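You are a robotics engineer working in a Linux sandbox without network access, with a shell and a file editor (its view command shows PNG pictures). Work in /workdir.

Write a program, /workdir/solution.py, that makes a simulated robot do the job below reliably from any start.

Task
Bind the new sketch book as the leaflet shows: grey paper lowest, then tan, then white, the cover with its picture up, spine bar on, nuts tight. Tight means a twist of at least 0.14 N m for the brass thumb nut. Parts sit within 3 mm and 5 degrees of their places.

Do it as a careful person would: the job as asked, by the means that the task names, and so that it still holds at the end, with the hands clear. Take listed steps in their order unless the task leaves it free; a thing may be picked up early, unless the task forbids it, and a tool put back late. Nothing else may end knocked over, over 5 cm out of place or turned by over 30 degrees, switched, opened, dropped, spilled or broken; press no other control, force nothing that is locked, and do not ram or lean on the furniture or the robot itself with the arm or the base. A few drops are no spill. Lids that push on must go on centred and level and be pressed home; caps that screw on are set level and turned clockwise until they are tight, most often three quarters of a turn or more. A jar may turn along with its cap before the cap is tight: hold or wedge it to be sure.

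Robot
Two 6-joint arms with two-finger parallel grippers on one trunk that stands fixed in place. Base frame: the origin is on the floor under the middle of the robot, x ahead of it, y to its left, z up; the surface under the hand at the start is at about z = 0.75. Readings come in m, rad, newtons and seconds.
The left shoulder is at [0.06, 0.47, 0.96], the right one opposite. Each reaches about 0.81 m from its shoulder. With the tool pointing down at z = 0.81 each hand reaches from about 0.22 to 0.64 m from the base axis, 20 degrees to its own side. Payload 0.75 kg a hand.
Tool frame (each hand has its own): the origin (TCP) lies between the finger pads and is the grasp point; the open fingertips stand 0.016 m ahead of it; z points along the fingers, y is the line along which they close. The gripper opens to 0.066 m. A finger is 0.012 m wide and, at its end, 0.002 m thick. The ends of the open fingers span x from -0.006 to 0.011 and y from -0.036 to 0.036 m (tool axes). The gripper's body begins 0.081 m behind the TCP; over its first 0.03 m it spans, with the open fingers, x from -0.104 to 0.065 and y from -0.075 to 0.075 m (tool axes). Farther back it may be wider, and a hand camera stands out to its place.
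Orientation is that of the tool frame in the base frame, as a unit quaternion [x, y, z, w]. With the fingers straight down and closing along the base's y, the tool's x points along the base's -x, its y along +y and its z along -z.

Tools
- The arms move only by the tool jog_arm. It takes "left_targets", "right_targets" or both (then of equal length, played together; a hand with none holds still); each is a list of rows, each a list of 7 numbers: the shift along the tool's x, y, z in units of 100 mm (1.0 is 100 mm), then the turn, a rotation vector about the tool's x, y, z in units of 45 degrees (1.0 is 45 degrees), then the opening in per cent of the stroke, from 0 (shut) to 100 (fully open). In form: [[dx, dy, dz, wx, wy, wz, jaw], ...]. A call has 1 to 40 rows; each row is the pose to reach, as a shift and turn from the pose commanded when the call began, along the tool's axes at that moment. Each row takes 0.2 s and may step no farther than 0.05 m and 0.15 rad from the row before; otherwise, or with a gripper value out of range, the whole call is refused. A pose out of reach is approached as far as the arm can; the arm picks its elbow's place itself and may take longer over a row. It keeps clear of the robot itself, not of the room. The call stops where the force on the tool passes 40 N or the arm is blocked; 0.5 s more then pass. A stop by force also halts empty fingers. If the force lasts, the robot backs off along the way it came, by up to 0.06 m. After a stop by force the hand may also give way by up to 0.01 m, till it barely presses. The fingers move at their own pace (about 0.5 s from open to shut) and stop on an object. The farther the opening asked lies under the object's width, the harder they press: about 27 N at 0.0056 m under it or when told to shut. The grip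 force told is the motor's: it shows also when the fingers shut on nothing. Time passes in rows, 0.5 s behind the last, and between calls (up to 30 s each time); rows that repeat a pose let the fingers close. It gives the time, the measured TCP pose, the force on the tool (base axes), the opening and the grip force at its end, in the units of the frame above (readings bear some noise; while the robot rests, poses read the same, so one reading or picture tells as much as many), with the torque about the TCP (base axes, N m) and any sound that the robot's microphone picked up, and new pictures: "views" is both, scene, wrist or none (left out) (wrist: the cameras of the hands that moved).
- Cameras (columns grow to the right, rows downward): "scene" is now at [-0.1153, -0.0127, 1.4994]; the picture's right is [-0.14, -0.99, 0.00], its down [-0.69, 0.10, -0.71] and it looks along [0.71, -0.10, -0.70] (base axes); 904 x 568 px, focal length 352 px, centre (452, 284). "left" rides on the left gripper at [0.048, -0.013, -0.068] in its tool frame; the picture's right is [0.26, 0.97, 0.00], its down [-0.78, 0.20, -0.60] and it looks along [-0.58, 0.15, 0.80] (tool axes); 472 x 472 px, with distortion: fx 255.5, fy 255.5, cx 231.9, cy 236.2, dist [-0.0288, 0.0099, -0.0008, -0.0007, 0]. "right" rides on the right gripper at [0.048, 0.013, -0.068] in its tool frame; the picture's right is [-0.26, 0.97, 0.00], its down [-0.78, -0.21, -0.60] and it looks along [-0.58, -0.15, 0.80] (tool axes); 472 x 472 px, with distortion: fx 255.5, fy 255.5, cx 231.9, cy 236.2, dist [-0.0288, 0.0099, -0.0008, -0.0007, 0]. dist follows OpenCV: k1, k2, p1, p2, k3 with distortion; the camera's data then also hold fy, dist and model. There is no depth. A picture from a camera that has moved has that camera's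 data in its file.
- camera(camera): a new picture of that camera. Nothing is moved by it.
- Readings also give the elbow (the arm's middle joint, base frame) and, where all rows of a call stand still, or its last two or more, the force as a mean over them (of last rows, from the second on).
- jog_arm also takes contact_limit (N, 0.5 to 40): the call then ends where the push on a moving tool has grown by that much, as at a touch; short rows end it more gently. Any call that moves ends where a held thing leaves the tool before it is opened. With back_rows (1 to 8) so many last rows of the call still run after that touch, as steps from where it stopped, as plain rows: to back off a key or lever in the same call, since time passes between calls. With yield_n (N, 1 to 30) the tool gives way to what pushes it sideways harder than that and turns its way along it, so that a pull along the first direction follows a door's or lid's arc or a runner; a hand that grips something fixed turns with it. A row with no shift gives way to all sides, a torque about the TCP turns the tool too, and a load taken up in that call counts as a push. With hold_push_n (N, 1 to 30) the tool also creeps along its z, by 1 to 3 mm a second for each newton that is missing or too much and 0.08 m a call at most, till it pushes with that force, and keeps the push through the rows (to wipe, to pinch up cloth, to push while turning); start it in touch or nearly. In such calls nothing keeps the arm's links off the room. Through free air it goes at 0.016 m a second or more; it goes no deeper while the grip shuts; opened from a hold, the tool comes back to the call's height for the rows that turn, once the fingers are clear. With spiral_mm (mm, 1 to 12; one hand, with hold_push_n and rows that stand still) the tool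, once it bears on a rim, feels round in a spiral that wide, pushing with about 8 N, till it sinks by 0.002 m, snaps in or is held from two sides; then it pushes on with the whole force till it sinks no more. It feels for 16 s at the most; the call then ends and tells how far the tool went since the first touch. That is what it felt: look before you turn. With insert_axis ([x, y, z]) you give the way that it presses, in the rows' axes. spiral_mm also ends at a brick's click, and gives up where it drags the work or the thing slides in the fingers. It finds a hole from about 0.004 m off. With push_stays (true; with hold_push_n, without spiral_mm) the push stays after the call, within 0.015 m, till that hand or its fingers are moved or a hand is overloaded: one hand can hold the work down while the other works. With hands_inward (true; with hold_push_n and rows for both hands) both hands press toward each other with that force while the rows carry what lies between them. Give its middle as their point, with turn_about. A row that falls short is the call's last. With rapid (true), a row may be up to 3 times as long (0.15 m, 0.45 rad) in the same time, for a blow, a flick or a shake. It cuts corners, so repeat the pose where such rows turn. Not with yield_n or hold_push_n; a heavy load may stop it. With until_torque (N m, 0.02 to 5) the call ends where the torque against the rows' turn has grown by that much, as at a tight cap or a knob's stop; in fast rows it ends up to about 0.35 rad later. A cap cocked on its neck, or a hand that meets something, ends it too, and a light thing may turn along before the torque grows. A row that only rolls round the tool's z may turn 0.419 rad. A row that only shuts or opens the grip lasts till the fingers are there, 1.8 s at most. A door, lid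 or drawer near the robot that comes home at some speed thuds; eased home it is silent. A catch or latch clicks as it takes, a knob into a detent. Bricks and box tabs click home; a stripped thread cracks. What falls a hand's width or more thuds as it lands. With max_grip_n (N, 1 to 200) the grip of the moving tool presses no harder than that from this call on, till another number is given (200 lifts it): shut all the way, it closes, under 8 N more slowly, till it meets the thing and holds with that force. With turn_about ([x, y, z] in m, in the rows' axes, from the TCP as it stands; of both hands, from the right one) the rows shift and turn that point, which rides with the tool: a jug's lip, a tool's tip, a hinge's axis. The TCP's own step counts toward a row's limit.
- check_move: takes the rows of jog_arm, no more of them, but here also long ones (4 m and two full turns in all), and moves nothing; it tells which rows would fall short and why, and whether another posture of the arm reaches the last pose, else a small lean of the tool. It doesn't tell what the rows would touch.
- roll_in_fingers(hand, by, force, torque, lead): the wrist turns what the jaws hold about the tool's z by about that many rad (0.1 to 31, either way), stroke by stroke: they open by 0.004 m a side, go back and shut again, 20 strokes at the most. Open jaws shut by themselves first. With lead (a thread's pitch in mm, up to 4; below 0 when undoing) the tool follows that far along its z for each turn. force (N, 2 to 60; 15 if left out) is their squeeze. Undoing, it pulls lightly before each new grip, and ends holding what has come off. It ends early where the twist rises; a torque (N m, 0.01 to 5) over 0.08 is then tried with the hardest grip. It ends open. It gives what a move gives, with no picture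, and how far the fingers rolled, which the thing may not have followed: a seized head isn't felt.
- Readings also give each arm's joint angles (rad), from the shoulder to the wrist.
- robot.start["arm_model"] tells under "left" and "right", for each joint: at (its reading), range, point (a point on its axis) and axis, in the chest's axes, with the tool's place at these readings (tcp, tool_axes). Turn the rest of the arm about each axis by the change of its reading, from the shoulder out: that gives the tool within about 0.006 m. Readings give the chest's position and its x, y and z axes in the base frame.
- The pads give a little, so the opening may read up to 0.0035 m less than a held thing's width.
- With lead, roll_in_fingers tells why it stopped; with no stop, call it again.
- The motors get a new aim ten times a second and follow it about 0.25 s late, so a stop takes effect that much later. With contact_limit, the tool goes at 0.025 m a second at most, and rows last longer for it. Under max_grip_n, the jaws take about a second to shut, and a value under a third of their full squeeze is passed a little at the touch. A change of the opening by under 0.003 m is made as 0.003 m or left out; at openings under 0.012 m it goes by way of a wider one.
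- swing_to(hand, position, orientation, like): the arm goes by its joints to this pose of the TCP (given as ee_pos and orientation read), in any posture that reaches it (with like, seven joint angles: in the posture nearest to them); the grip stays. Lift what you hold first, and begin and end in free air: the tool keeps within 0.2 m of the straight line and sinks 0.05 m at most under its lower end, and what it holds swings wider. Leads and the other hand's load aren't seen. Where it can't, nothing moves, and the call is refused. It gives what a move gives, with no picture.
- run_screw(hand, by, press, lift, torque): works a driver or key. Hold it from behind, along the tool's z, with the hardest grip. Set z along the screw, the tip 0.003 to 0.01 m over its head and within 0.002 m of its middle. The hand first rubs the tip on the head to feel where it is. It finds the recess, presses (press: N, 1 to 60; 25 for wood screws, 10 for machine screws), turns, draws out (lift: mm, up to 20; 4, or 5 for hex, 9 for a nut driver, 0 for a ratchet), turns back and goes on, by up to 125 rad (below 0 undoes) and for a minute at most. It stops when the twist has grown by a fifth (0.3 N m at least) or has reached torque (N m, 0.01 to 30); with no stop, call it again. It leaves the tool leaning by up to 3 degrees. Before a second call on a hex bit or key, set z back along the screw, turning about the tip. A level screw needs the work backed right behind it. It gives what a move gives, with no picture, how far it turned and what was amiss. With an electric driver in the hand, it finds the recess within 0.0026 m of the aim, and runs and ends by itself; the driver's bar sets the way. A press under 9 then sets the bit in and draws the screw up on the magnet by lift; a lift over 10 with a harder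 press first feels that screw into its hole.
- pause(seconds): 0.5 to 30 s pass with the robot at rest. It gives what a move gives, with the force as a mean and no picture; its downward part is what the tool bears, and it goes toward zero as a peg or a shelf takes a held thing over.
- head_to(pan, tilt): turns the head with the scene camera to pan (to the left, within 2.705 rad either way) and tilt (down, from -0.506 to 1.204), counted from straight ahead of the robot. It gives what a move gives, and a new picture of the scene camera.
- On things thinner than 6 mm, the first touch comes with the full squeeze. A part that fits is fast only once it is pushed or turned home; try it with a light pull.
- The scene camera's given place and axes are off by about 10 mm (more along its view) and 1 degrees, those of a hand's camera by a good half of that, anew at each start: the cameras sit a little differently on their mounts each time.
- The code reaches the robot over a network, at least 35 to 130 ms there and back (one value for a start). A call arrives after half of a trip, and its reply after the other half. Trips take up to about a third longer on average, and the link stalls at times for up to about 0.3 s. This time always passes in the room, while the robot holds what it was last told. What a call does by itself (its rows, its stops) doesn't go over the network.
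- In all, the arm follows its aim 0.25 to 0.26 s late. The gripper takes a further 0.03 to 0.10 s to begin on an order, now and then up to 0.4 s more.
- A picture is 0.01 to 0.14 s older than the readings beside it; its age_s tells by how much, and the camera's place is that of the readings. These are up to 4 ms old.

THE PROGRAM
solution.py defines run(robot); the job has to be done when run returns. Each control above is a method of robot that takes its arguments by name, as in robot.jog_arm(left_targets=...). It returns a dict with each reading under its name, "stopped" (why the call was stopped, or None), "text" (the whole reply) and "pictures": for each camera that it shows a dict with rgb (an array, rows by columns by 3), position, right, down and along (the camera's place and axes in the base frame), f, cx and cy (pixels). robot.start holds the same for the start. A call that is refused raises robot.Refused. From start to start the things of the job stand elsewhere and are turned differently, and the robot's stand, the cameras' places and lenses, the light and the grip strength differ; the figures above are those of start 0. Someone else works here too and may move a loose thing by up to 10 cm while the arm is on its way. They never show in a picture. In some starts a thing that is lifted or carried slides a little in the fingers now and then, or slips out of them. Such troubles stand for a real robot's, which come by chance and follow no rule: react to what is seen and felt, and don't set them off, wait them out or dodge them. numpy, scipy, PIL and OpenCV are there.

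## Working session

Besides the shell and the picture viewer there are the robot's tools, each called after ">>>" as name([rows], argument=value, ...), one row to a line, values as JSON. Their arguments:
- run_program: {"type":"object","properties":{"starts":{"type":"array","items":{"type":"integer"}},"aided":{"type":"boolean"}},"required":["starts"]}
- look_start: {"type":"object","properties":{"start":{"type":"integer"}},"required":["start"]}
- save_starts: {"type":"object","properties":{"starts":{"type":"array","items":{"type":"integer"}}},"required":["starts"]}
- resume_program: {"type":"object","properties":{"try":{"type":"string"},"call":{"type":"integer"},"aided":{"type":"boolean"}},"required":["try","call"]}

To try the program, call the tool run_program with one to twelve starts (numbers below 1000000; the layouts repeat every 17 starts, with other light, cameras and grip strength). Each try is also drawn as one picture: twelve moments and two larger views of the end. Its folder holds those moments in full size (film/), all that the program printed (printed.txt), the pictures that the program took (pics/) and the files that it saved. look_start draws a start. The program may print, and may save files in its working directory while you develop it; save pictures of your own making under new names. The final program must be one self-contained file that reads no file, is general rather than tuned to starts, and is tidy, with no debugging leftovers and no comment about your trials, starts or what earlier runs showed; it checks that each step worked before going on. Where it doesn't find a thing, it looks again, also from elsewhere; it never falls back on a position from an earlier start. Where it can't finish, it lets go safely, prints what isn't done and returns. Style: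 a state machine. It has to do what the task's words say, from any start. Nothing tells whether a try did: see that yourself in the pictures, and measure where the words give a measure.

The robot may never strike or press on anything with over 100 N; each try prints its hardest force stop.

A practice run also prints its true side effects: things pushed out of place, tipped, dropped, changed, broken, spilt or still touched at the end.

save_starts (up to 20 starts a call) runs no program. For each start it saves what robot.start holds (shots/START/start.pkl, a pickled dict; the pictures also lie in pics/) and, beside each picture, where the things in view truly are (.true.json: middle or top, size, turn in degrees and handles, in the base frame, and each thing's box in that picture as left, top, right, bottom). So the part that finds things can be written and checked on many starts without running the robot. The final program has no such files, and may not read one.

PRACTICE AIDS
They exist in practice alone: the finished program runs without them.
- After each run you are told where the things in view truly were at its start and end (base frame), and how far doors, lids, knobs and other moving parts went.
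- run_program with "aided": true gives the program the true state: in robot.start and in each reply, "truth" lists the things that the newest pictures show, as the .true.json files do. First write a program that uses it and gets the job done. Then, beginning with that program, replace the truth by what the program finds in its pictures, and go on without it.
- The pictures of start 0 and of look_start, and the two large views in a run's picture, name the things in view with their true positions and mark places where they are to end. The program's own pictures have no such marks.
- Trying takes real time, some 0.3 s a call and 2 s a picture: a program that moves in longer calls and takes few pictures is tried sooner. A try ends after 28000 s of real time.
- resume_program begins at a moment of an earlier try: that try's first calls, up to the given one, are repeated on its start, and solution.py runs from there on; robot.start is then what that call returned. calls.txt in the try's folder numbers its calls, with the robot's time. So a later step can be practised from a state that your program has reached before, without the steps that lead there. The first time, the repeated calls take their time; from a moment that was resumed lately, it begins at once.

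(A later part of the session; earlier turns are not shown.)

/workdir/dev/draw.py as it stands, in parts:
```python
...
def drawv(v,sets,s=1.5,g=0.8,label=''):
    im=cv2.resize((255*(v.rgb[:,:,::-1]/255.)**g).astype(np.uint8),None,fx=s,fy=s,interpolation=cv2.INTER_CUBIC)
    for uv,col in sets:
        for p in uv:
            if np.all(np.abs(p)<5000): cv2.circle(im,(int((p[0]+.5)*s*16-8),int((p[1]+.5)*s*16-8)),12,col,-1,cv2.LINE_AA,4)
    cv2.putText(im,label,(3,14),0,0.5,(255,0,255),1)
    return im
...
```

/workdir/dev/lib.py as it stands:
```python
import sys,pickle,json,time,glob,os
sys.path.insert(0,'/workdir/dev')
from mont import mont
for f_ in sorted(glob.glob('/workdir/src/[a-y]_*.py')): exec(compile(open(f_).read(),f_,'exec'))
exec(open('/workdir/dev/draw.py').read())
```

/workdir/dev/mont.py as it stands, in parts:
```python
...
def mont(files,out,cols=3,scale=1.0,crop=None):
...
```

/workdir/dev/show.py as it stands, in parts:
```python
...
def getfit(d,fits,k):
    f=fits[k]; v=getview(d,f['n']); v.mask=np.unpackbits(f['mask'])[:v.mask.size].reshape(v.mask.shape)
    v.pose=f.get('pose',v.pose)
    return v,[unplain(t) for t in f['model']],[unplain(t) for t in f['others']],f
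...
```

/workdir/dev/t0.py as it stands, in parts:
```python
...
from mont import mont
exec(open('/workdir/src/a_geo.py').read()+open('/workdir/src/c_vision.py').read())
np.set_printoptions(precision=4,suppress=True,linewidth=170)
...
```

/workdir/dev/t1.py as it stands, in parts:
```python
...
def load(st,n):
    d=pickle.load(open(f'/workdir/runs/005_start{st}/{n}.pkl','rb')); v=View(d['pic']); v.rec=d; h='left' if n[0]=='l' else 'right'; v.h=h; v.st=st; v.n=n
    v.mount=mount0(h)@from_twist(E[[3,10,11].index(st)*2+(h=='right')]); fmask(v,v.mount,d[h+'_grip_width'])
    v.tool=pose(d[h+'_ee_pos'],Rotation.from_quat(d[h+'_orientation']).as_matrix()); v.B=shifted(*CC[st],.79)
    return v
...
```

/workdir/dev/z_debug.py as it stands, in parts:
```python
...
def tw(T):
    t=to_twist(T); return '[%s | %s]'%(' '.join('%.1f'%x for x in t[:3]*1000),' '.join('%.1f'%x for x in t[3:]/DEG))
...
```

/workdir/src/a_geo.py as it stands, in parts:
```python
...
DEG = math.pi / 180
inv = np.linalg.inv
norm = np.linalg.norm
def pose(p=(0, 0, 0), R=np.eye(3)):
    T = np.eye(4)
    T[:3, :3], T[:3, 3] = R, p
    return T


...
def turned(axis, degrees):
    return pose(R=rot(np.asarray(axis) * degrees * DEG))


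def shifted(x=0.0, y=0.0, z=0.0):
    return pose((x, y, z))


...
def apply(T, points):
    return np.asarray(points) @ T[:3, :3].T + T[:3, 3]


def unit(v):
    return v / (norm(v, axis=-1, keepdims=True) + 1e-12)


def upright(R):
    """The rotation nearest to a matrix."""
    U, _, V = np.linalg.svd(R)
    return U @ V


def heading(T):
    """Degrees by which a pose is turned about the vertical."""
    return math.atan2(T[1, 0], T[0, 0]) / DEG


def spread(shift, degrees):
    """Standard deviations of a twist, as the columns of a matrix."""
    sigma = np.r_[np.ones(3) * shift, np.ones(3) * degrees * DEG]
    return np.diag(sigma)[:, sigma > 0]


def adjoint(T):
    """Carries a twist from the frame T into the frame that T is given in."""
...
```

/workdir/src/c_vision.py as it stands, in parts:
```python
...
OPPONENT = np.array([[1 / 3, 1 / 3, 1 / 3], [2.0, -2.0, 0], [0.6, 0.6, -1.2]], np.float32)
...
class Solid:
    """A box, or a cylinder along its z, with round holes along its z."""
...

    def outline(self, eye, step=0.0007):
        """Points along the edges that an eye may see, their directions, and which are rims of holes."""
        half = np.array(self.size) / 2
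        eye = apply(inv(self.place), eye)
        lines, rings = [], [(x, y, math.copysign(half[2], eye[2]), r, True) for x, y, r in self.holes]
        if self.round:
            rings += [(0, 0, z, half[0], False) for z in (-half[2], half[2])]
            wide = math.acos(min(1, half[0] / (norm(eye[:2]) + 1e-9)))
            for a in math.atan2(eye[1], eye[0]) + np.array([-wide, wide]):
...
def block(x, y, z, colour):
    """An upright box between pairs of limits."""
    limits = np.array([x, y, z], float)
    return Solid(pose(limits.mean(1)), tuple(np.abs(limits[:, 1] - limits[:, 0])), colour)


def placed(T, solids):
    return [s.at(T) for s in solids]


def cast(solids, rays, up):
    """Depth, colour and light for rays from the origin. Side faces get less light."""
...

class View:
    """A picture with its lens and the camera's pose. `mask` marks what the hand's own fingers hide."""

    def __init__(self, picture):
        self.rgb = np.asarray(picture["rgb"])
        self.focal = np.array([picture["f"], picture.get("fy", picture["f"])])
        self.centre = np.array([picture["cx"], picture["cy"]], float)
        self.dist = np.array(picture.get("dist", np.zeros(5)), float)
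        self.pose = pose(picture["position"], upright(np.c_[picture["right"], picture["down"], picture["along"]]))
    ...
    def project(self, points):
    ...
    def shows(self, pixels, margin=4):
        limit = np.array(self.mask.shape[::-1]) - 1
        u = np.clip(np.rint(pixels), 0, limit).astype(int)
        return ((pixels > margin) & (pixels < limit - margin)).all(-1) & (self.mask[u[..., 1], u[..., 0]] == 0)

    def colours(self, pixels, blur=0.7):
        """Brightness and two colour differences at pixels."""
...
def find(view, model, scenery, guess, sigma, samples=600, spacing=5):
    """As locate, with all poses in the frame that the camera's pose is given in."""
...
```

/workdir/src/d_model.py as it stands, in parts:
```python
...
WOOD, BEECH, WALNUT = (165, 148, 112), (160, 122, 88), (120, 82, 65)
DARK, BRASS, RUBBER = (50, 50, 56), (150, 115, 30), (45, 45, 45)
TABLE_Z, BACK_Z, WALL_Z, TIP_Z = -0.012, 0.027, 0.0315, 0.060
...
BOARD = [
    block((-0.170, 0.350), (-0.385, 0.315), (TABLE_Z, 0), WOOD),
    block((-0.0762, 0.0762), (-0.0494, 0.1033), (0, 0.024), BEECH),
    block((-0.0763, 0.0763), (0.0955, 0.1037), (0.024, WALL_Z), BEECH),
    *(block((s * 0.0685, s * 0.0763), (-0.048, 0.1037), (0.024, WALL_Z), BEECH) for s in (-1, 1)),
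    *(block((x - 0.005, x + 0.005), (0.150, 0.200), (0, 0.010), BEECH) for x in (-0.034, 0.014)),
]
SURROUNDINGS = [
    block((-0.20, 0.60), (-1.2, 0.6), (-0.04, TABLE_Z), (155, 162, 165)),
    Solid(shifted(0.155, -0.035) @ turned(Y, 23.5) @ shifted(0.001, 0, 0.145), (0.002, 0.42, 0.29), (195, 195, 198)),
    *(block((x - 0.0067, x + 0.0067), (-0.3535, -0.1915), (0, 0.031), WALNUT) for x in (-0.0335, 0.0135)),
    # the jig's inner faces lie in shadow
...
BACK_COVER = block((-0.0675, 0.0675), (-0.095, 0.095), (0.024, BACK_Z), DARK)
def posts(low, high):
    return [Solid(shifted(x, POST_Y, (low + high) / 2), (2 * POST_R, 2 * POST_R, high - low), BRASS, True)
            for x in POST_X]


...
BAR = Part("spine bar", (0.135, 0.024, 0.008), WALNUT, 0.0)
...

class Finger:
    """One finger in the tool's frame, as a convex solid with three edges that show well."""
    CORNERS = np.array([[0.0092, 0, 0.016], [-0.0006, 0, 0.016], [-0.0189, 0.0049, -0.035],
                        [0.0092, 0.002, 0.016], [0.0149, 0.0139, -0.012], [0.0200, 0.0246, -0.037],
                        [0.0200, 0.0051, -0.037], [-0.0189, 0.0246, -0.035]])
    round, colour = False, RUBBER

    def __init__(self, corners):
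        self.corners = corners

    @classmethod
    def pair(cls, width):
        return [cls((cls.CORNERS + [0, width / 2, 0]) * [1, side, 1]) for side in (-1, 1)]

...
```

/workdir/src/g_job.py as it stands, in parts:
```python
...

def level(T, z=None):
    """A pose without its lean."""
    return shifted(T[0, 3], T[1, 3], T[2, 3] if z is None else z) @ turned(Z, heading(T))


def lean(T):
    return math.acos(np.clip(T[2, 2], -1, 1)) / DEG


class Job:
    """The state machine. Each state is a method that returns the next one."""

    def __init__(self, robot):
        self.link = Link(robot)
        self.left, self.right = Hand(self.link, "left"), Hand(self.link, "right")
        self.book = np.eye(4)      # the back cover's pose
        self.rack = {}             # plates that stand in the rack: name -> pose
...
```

```bash
cd /workdir; cat > dev/n9.py <<'E'
exec(open('/workdir/dev/show.py').read().split("if __name__")[0])
def col(v,pts):
    u=v.project(apply(inv(v.pose),np.array(pts,float))); u=np.rint(u[v.shows(u)]).astype(int)
    return np.median(v.rgb[u[:,1],u[:,0]],0) if len(u) else np.full(3,np.nan)
ims=[]
for s in (4,14,2,0,6,9):
    d=f'runs/016_start{s}'; fits=pickle.load(open(d+'/fits.pkl','rb'))
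    def V(n):
        k=[i for i,f in enumerate(fits) if f['n']==n][0]; v,m,o,f=getfit(d,fits,k); v.pose=f['pose']@inv(f['place']); return v
    v=V(8)
    for name,pts in (('bar',[[x,0.175,0.018] for x in(-0.04,-0.03,0.01,0.02)]),('wood',[[x,0.25,0] for x in(-0.04,-0.03,0.01,0.02)]),('beech',[[x,0.1,0.0315] for x in(-0.04,-0.03,0.01,0.02)])):
        c=col(v,pts); print(s,name,c,'red %.3f yel %.3f'%((c[0]-c[1])/c.sum(),(c[1]-c[2])/c.sum()),end=' | ')
    print()
    for n in (4,5,6): ims.append(drawv(V(n),[],0.7))
mont(ims,'v/a.png',6)
E
python dev/n9.py
```

```text
4 bar [91. 72. 57.] red 0.086 yel 0.068 | 4 wood [143.  138.  109.5] red 0.013 yel 0.073 | 4 beech [145.5 121.   91. ] red 0.069 yel 0.084 | 
14 bar [99.5 72.5 56. ] red 0.118 yel 0.072 | 14 wood [157.5 139.  113. ] red 0.045 yel 0.063 | 14 beech [161.5 124.5  89.5] red 0.099 yel 0.093 | 
2 bar [100.5  70.   51. ] red 0.138 yel 0.086 | 2 wood [161.5 140.5 111. ] red 0.051 yel 0.071 | 2 beech [154. 118.  82.] red 0.102 yel 0.102 | 
0 bar [97.  72.5 57. ] red 0.108 yel 0.068 | 0 wood [152.5 137.5 107. ] red 0.038 yel 0.077 | 0 beech [158. 125.  91.] red 0.088 yel 0.091 | 
6 bar [116.5  89.   68.5] red 0.100 yel 0.075 | 6 wood [174.5 161.5 125.5] red 0.028 yel 0.078 | 6 beech [179.5 149.  105.5] red 0.070 yel 0.100 | 
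9 bar [94.  73.  59.5] red 0.093 yel 0.060 | 9 wood [150.  142.5 116.5] red 0.018 yel 0.064 | 9 beech [150.  122.5  92. ] red 0.075 yel 0.084 | 
```

View /workdir/v/a.png

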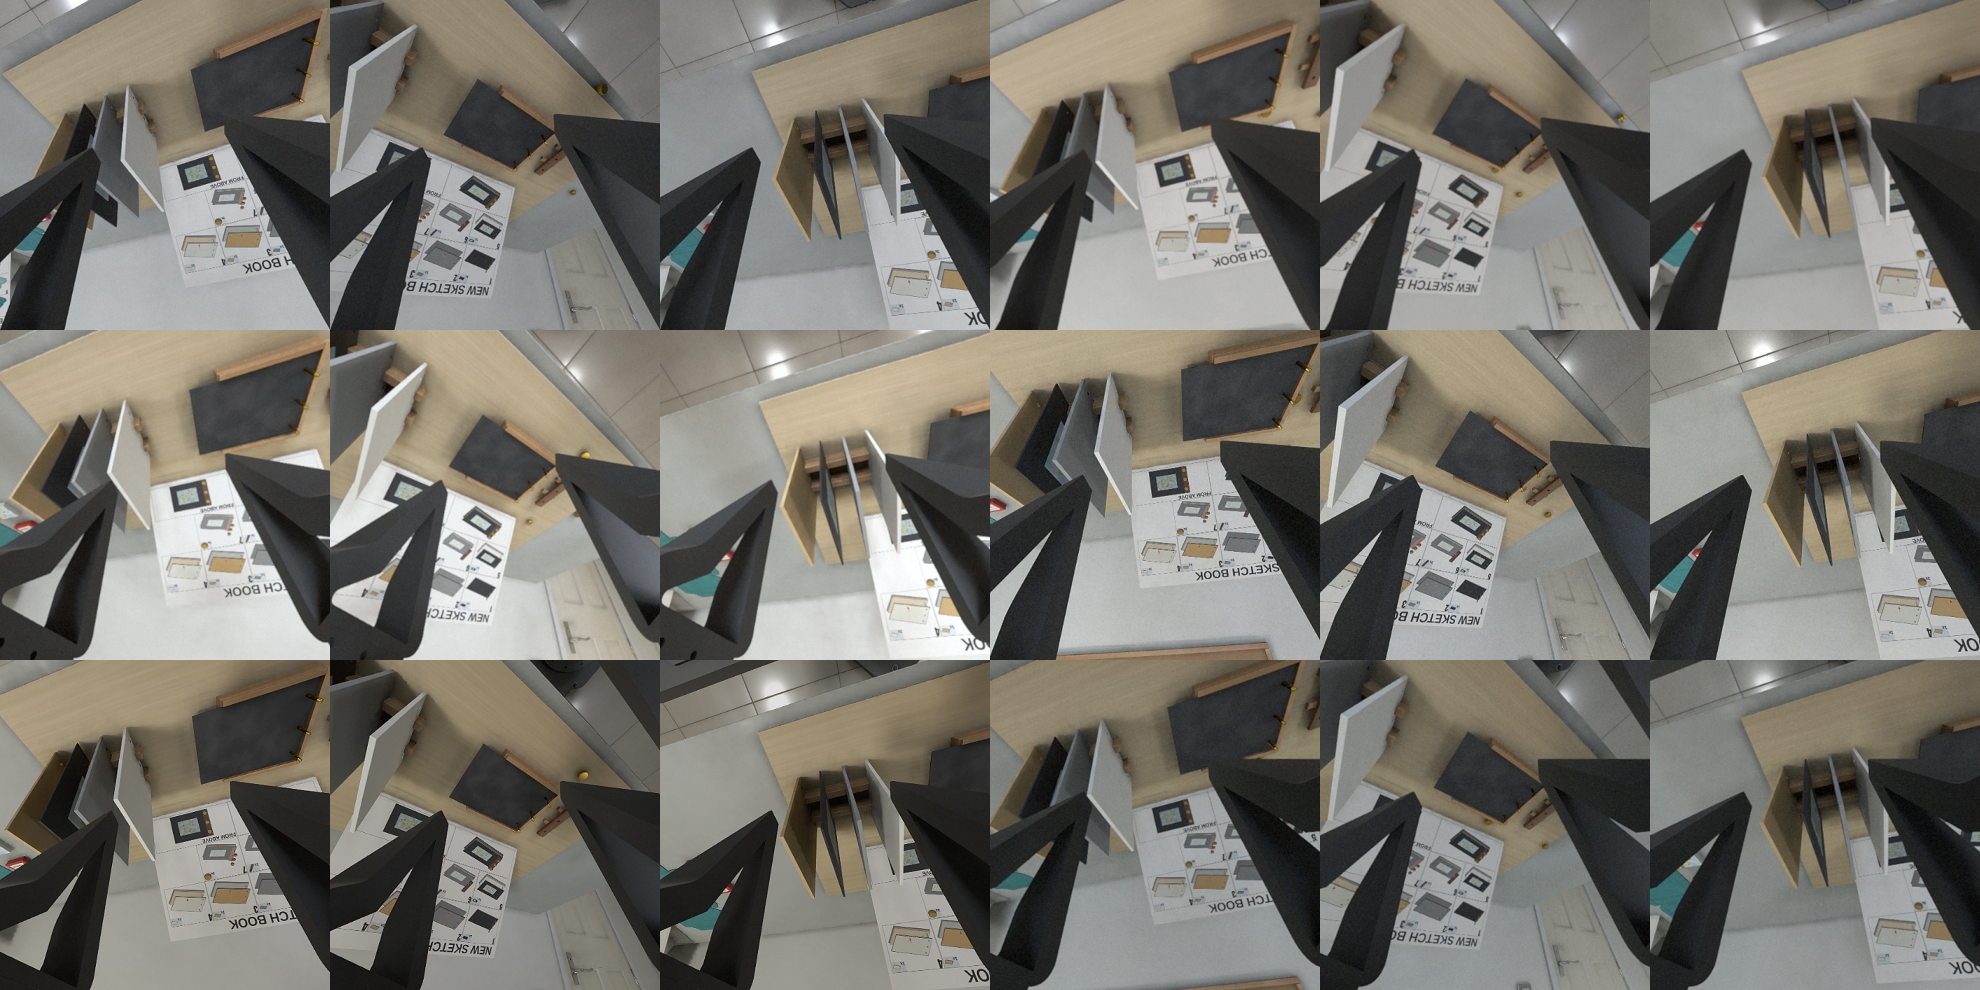

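```bash
cd /workdir; python - <<'E'
import re
def sub(f,a,b,n=1):
    s=open(f).read(); assert a in s,(f,a); open(f,'w').write(s.replace(a,b,n))
# vision: distance, ground, Plan
sub('src/c_vision.py','''    def outline(self, eye, step=0.0007):''','''    def distance(self, points):
        """How far points lie outside the solid's box."""
        beyond = np.abs(apply(inv(self.place), points)) - np.array(self.size) / 2
        return norm(np.maximum(beyond, 0), axis=1) + np.minimum(beyond.max(1), 0)

    def outline(self, eye, step=0.0007):''')
sub('src/c_vision.py','''class View:''','''def ground(solids, places):
    """The height of the highest solid at each place (x, y); -inf where there is none."""
    places = np.reshape(places, (-1, 2))
    rays = np.c_[places / 1000, np.full(len(places), -1.0)]
    return 1000 - cast(placed(shifted(z=-1000), solids), rays, Z)[0]


class View:''')
sub('src/d_model.py','''SURROUNDINGS = [
    block((-0.20, 0.60), (-1.2, 0.6), (-0.04, TABLE_Z), (155, 162, 165)),
    Solid(shifted(0.155, -0.035) @ turned(Y, 23.5) @ shifted(0.001, 0, 0.145), (0.002, 0.42, 0.29), (195, 195, 198)),
''','''TABLE = block((-0.20, 0.60), (-1.2, 0.6), (-0.04, TABLE_Z), (155, 162, 165))
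LEAFLET = Solid(shifted(0.155, -0.035) @ turned(Y, 23.5) @ shifted(0.001, 0, 0.145), (0.002, 0.42, 0.29), (195, 195, 198))
SURROUNDINGS = [
    TABLE, LEAFLET,
''')
sub('src/d_model.py','''

class Finger:''','''
# The nut's frame: origin in its middle, z towards its closed top.
NUT = [Solid(shifted(z=0.0021), (0.0198, 0.0198, 0.0076), BRASS, True, ((0, 0, 0.0094),)),
       Solid(shifted(z=-0.00385), (0.0128, 0.0128, 0.0043), BRASS, True, ((0, 0, 0.0028),))]
NUT_RESTS = {0: 0.006, 40: 0.009, 85: 0.010, 180: 0.006}    # how a nut can lie: its lean -> height of its middle


class Finger:''')
open('src/d_model.py','a').write('''def hand_skin(width):
    """Points on the outside of the fingers, the camera, the gripper's body and the wrist, in the tool's frame."""
    share = np.linspace(0, 1, 12)[:, None]
    points = [a + share * (b - a) for finger in Finger.pair(width) for a, b in itertools.combinations(finger.corners, 2)]
    for x, y, z in (((-0.03, 0.03), width / 2 + 0.035, (-0.081, -0.037)), ((0.03, 0.065), 0.035, (-0.081, -0.055)),
                    ((-0.104, 0.065), 0.075, (-0.111, -0.081)), ((-0.04, 0.04), 0.04, (-0.24, -0.111))):
        axes = [np.linspace(low, high, 2 + int((high - low) / 0.012)) for low, high in (x, (-y, y), z)]
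        points.append(np.stack(np.meshgrid(*axes), -1).reshape(-1, 3))
    return np.vstack(points)


''')
open('src/f_search.py','w').write('''# ------------------------------------------------------------------ searching

class Plan:
    """The work area as a picture shows it, redrawn from above at some height over whatever lies there."""
    CELL = 0.003
    PLACES = np.stack(np.meshgrid(np.arange(-0.21, 0.30, CELL), np.arange(-0.15, 0.52, CELL), indexing="ij"), -1)

    def __init__(self, view, scenery, height):
        z = np.maximum(ground([solid for solid in scenery if solid is not LEAFLET], self.PLACES), TABLE_Z)
        self.points = np.dstack([self.PLACES, z.reshape(self.PLACES.shape[:2]) + height])
        seen = apply(inv(view.pose), self.points)
        pixels = view.project(seen)
        self.shown = view.shows(pixels) & (seen[..., 2] > 0.02)
        depth, behind, _ = cast(placed(inv(view.pose), scenery), seen[self.shown], Z)
        rgb = view.colours(pixels, 1.0) @ inv(OPPONENT.T)
        wood = rgb[self.shown][(behind == WOOD).all(1)]
        self.shown[self.shown] = depth > 1
        self.rgb = rgb * (WOOD / np.median(wood, 0) if len(wood) > 100 else 1)

    def tint(self, weights, low, high):
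        """From 0 to 1 as a mix of red, green and blue grows from low to high, whatever the brightness."""
        return np.clip((self.rgb @ weights / (self.rgb.sum(2) + 15) - low) / (high - low), 0, 1) * self.shown

    def match(self, likeness, length, width, degrees=0):
        """How well a patch of this size, with nothing alike around it, fits at each cell."""
        reach = np.arange(-30, 31) * self.CELL
        local = np.stack(np.meshgrid(reach, reach, indexing="ij"), -1) @ turned(Z, degrees)[:2, :2]
        beyond = (np.abs(local) - [length / 2, width / 2]).max(2)
        inside, around = beyond < 0, (beyond > 0.006) & (beyond < 0.015)
        return cv2.filter2D(likeness, -1, inside / inside.sum() - around / around.sum(), borderType=cv2.BORDER_CONSTANT)


def spot_nuts(view, scenery):
    """Where a picture shows brass things of a nut's size."""
    plan = Plan(view, scenery, 0.007)
    brass = plan.tint([0, 1, -1], 0.11, 0.19)
    count, labels = cv2.connectedComponents((plan.match(brass, 0.016, 0.016) > 0.55).astype(np.uint8))
    spots = [plan.points[labels == k].mean(0) for k in range(1, count)]
    return [np.average(plan.points, (0, 1), (brass * (norm(plan.PLACES - p[:2], axis=2) < 0.018))[..., None].repeat(3, 2))
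            for p in spots]


def spot_bar(view, scenery):
    """The bar's pose as a picture shows it, or None."""
    plan = Plan(view, scenery, 0.008)
    walnut = plan.tint([1, -1, 0], 0.055, 0.09) * (plan.rgb.sum(2) < 0.8 * sum(WOOD)) * (plan.points[..., 2] < 0.025)
    ways = range(-90, 90, 6)
    scores = np.array([plan.match(walnut, *BAR.size[:2], degrees) for degrees in ways])
    way, *cell = np.unravel_index(scores.argmax(), scores.shape)
    if scores.max() < 0.4:
        return None
    guess = shifted(*plan.PLACES[tuple(cell)]) @ turned(Z, ways[way])
    under = ground(BOARD + [TABLE], apply(guess, np.outer(np.linspace(-0.06, 0.06, 25), X))[:, :2]).max()
    fit = find(view, [BAR.solid], scenery, shifted(z=under) @ guess, spread([0.008, 0.005, 0.002], [1, 2, 3]), 2000)
    return fit.place if fit.share > 0.5 else None


def find_nut(view, scenery, guess, doubt=0.002, degrees=0, samples=0):
    """Fits a nut that may have shifted and turned on what it lies on."""
    sigma = adjoint(pose(R=guess[:3, :3].T)) @ spread([doubt, doubt, 0.0007], [0, 0, degrees])
    return find(view, NUT, scenery, guess, sigma, samples, 3)


def shows_hole(view, T):
    """Whether the underside of a nut at T is dark in its middle."""
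    a = np.arange(0, 2 * math.pi, 0.5)
    middle, ring = (view.colours(view.project(apply(inv(view.pose) @ T, np.c_[r * np.cos(a), r * np.sin(a), 0 * a - 0.006])))
                    for r in (0.001, 0.005))
    return np.median(middle[:, 0]) < 0.72 * np.percentile(ring[:, 0], 30)


def resting_nut(sights, scenery):
    """A nut's pose from two sights of it, each a picture and a spot; None where they disagree."""
    eyes = np.array([view.pose[:3, 3] for view, _ in sights])
    rays = unit(np.array([spot for _, spot in sights]) - eyes)
    nearest = eyes + np.linalg.lstsq((rays * [[1], [-1]]).T, eyes[1] - eyes[0], rcond=None)[0][:, None] * rays
    middle = nearest.mean(0)
    floors = ground(scenery, middle[:2] + 0.004 * np.array([[0, 0], [1, 0], [-1, 0], [0, 1], [0, -1]]))
    floor = floors[np.abs(middle[2] - 0.008 - floors).argmin()]
    if norm(nearest[0] - nearest[1]) > 0.005 or abs(middle[2] - 0.008 - floor) > 0.012:
        return None
    options = []
    for tilt, height in NUT_RESTS.items():
        starts = eyes + rays * (floor + height - eyes[:, 2:]) / rays[:, 2:]
        for way in range(0, 360, 30) if tilt % 180 else [0]:
            fits = [find_nut(view, scenery, shifted(*p) @ turned(Z, way) @ turned(Y, tilt), 0.002, 10 * bool(tilt % 180))
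                    for (view, _), p in zip(sights, starts)]
            merit = np.mean([fit.merit for fit in fits]) + 0.03 * (tilt == 0)
            if tilt == 180:
                merit += 0.3 * np.mean([shows_hole(view, fit.place) for (view, _), fit in zip(sights, fits)]) - 0.1
            options.append((merit, pose(np.mean([fit.place[:3, 3] for fit in fits], 0),
                                        upright(sum(fit.place[:3, :3] for fit in fits)))))
    merit, T = max(options, key=lambda option: option[0])
    say('rest', {t: round(max(m for m, U in options if abs(lean(U) - t) < 3), 2) for t in NUT_RESTS}, (T[:3, 3] * 1000).round(1), T[:3, 2].round(2), 'tri', (middle * 1000).round(1))
    return T if merit > 0.45 else None


''')
sub('src/g_job.py','''def level(T, z=None):
    """A pose without its lean."""
    return shifted(T[0, 3], T[1, 3], T[2, 3] if z is None else z) @ turned(Z, heading(T))


def lean(T):
    return math.acos(np.clip(T[2, 2], -1, 1)) / DEG


''','')
sub('src/a_geo.py','''def spread(''','''def lean(T):
    """Degrees between a pose's z and the vertical."""
    return math.acos(np.clip(T[2, 2], -1, 1)) / DEG


def level(T, z=None):
    """A pose without its lean."""
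    return shifted(T[0, 3], T[1, 3], T[2, 3] if z is None else z) @ turned(Z, heading(T))


def spread(''')
E
cat > dev/n10.py <<'E'
exec(open('/workdir/dev/show.py').read().split("if __name__")[0])
say=print
for s in (4,14,2,0,6,9):
    d=f'runs/016_start{s}'; fits=pickle.load(open(d+'/fits.pkl','rb')); log,sweep,truth,c=pickle.load(open(d+'/nuts.pkl','rb'))
    def V(n):
        k=[i for i,f in enumerate(fits) if f['n']==n][0]; v,m,o,f=getfit(d,fits,k); v.pose=f['pose']@inv(f['place']); return v
    scen=BOARD+SURROUNDINGS+[BACK_COVER]+posts(BACK_Z,TIP_Z)
    print('start',s,[l['p'].round(3).tolist() for l in log[::3]])
    for n in (7,8,9):
        v=V(n); t0=time.time(); sp=spot_nuts(v,scen); t1=time.time(); b=spot_bar(v,scen)
        print('  ',n,[p.round(3).tolist() for p in sp],None if b is None else tw(b),'%.1f %.1f'%(t1-t0,time.time()-t1))
    for i in (0,3,6):
        si=[]
        for l in log[i+1:i+3]:
            v=V(l['n']); v.pose=l['pose']; sp=spot_nuts(v,scen)
            if sp: si.append((v,min(sp,key=lambda p:norm(p-l['p']))))
        print('    true',l['tilt'],l['p']*1000,end=' '); 
        if len(si)<2 or resting_nut(si,scen) is None: print('none')
E
python dev/n10.py
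```

```text
start 4 [[-0.179, 0.122, -0.003], [0.077, 0.376, -0.006], [-0.016, 0.347, -0.006]]
   7 [[-0.175, 0.123, -0.005], [-0.017, 0.346, -0.005], [0.079, 0.375, -0.005]] [-9.7 174.9 9.6 mm -0.1 -0.1 -0.1 deg] 0.2 0.4
   8 [[-0.016, 0.347, -0.005], [0.078, 0.377, -0.005]] [-9.6 174.9 9.9 mm -0.5 0.0 0.0 deg] 0.2 0.4
   9 [] [-9.7 175.2 10.1 mm -0.2 -0.5 -0.0 deg] 0.2 0.4
    true 40 [-179.  122.   -3.] rest {0: np.float64(0.59), 40: np.float64(0.74), 85: np.float64(0.34), 180: np.float64(0.33)} [-179.1  122.5   -3.1] [-0.64 -0.02  0.77] tri [-179.4  121.4   -3.8]
    true 0 [ 77. 376.  -6.] rest {0: np.float64(0.68), 40: np.float64(0.58), 85: np.float64(0.45), 180: np.float64(0.41)} [ 76.9 376.8  -6.3] [-0. -0.  1.] tri [ 77.2 376.6  -3.5]
    true 180 [-16. 347.  -6.] rest {0: np.float64(0.63), 40: np.float64(0.55), 85: np.float64(0.34), 180: np.float64(0.85)} [-16.1 348.   -5.5] [ 0. -0. -1.] tri [-18.1 349.2  -1.8]
start 14 [[-0.184, 0.249, -0.002], [0.101, 0.103, 0.007], [0.157, 0.248, 0.007]]
   7 [[-0.184, 0.25, -0.005], [0.103, 0.107, 0.007], [0.158, 0.248, 0.007]] [-9.8 174.8 9.8 mm -0.0 -0.5 -0.0 deg] 0.2 0.4
   8 [[0.158, 0.248, 0.007]] [-9.8 174.7 10.0 mm -0.5 -0.2 -0.0 deg] 0.2 0.4
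   9 [[0.103, 0.103, 0.007], [0.158, 0.249, 0.007]] [-9.9 175.1 10.5 mm -0.1 -0.2 -0.0 deg] 0.1 0.4
    true 85 [-184.  249.   -2.] rest {0: np.float64(0.41), 40: np.float64(0.46), 85: np.float64(0.81), 180: np.float64(0.28)} [-184.2  249.2   -1.9] [-0.98  0.16  0.09] tri [-183.6  248.8   -3. ]
    true 0 [101. 103.   7.] rest {0: np.float64(0.79), 40: np.float64(0.6), 85: np.float64(0.47), 180: np.float64(0.32)} [101.2 102.9   6.2] [0. 0. 1.] tri [101.4 102.8   8.8]
    true 0 [157. 248.   7.] rest {0: np.float64(0.81), 40: np.float64(0.62), 85: np.float64(0.47), 180: np.float64(0.4)} [157.6 248.2   6.1] [-0.  0.  1.] tri [157.8 248.3   8.5]
start 2 [[0.035, 0.347, -0.006], [0.139, 0.222, 0.007], [-0.117, 0.147, 0.007]]
   7 [[-0.117, 0.147, 0.007], [0.035, 0.346, -0.005], [0.141, 0.222, 0.007]] [-9.7 174.7 10.1 mm -0.2 -0.2 -0.1 deg] 0.2 0.4
   8 [[0.035, 0.347, -0.005], [0.141, 0.222, 0.007]] [-9.9 174.7 10.5 mm -0.7 -0.4 0.0 deg] 0.2 0.4
   9 [[0.138, 0.225, 0.007]] [-10.0 174.9 11.0 mm -0.1 -0.2 -0.1 deg] 0.1 0.4
    true 180 [ 35. 347.  -6.] none
    true 0 [139. 222.   7.] rest {0: np.float64(0.83), 40: np.float64(0.6), 85: np.float64(0.46), 180: np.float64(0.3)} [138.7 222.7   6.3] [-0. -0.  1.] tri [139.2 222.5   8.3]
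    true 0 [-117.  147.    7.] rest {0: np.float64(0.86), 40: np.float64(0.64), 85: np.float64(0.42), 180: np.float64(0.4)} [-117.1  147.     6.3] [-0.  0.  1.] tri [-117.4  147.2   10.3]
start 0 [[0.068, 0.271, 0.007], [0.027, 0.121, 0.007], [-0.158, 0.314, 0.007]]
   7 [[-0.158, 0.318, -0.0], [0.028, 0.12, 0.007], [0.069, 0.271, 0.007]] [-9.9 175.2 9.9 mm -0.0 -0.4 -0.1 deg] 0.2 0.4
   8 [[0.028, 0.12, 0.007], [0.069, 0.271, 0.007]] [-10.4 174.8 10.6 mm -0.4 -0.8 0.1 deg] 0.2 0.5
   9 [[0.028, 0.12, 0.007], [0.067, 0.266, 0.007]] [-10.3 175.1 11.0 mm -0.2 -0.2 -0.1 deg] 0.2 0.5
    true 0 [ 68. 271.   7.] rest {0: np.float64(0.71), 40: np.float64(0.59), 85: np.float64(0.41), 180: np.float64(0.36)} [ 68.3 271.1   5.9] [-0. -0.  1.] tri [ 68.3 271.2   9.4]
    true 0 [ 27. 121.   7.] rest {0: np.float64(0.69), 40: np.float64(0.6), 85: np.float64(0.42), 180: np.float64(0.28)} [ 27.3 120.6   6.2] [-0. -0.  1.] tri [ 26.6 120.9  11.1]
    true 0 [-158.  314.    7.] rest {0: np.float64(0.72), 40: np.float64(0.58), 85: np.float64(0.32), 180: np.float64(0.36)} [-158.   314.2    5.7] [0. 0. 1.] tri [-158.8  314.9   11.4]
start 6 [[-0.126, 0.12, 0.007], [-0.052, 0.218, 0.007], [-0.003, 0.388, -0.006]]
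   7 [[-0.126, 0.12, 0.007], [-0.051, 0.218, 0.007]] [-10.0 175.1 10.1 mm 0.0 -0.1 -0.1 deg] 0.2 0.6
   8 [[-0.052, 0.218, 0.007], [-0.003, 0.389, -0.005]] [-10.0 174.8 9.7 mm -0.6 -0.6 0.1 deg] 0.2 0.5
   9 [] [-9.8 175.2 10.2 mm -0.2 -0.3 -0.0 deg] 0.1 0.4
    true 0 [-126.  120.    7.] rest {0: np.float64(0.83), 40: np.float64(0.57), 85: np.float64(0.36), 180: np.float64(0.33)} [-126.3  119.8    6.4] [ 0. -0.  1.] tri [-125.7  119.8    6.2]
    true 0 [-52. 218.   7.] rest {0: np.float64(0.77), 40: np.float64(0.63), 85: np.float64(0.4), 180: np.float64(0.36)} [-51.9 218.2   6.2] [ 0. -0.  1.] tri [-51.2 218.    7.3]
    true 0 [ -3. 388.  -6.] rest {0: np.float64(0.68), 40: np.float64(0.56), 85: np.float64(0.43), 180: np.float64(0.38)} [ -3.5 388.6  -6.2] [-0. -0.  1.] tri [ -3.9 388.6  -2.6]
start 9 [[0.094, 0.303, 0.007], [0.104, 0.076, 0.007], [-0.09, 0.103, 0.007]]
   7 [[-0.089, 0.102, 0.007], [0.095, 0.303, 0.007]] [-9.9 174.6 9.8 mm -0.1 -0.2 0.0 deg] 0.2 0.4
   8 [[0.095, 0.303, 0.007]] [-9.5 174.7 9.8 mm -0.4 0.1 -0.0 deg] 0.2 0.4
   9 [[-0.09, 0.102, 0.007], [0.106, 0.075, 0.007]] [-9.7 175.2 10.2 mm -0.2 -0.6 -0.2 deg] 0.1 0.4
    true 0 [ 94. 303.   7.] none
    true 0 [104.  76.   7.] rest {0: np.float64(0.79), 40: np.float64(0.59), 85: np.float64(0.48), 180: np.float64(0.33)} [104.   75.8   6.4] [-0. -0.  1.] tri [103.7  76.    9.9]
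    true 0 [-90. 103.   7.] rest {0: np.float64(0.76), 40: np.float64(0.62), 85: np.float64(0.46), 180: np.float64(0.36)} [-90.2 102.7   6.2] [ 0. -0.  1.] tri [-90.2 103.1  10.4]
```

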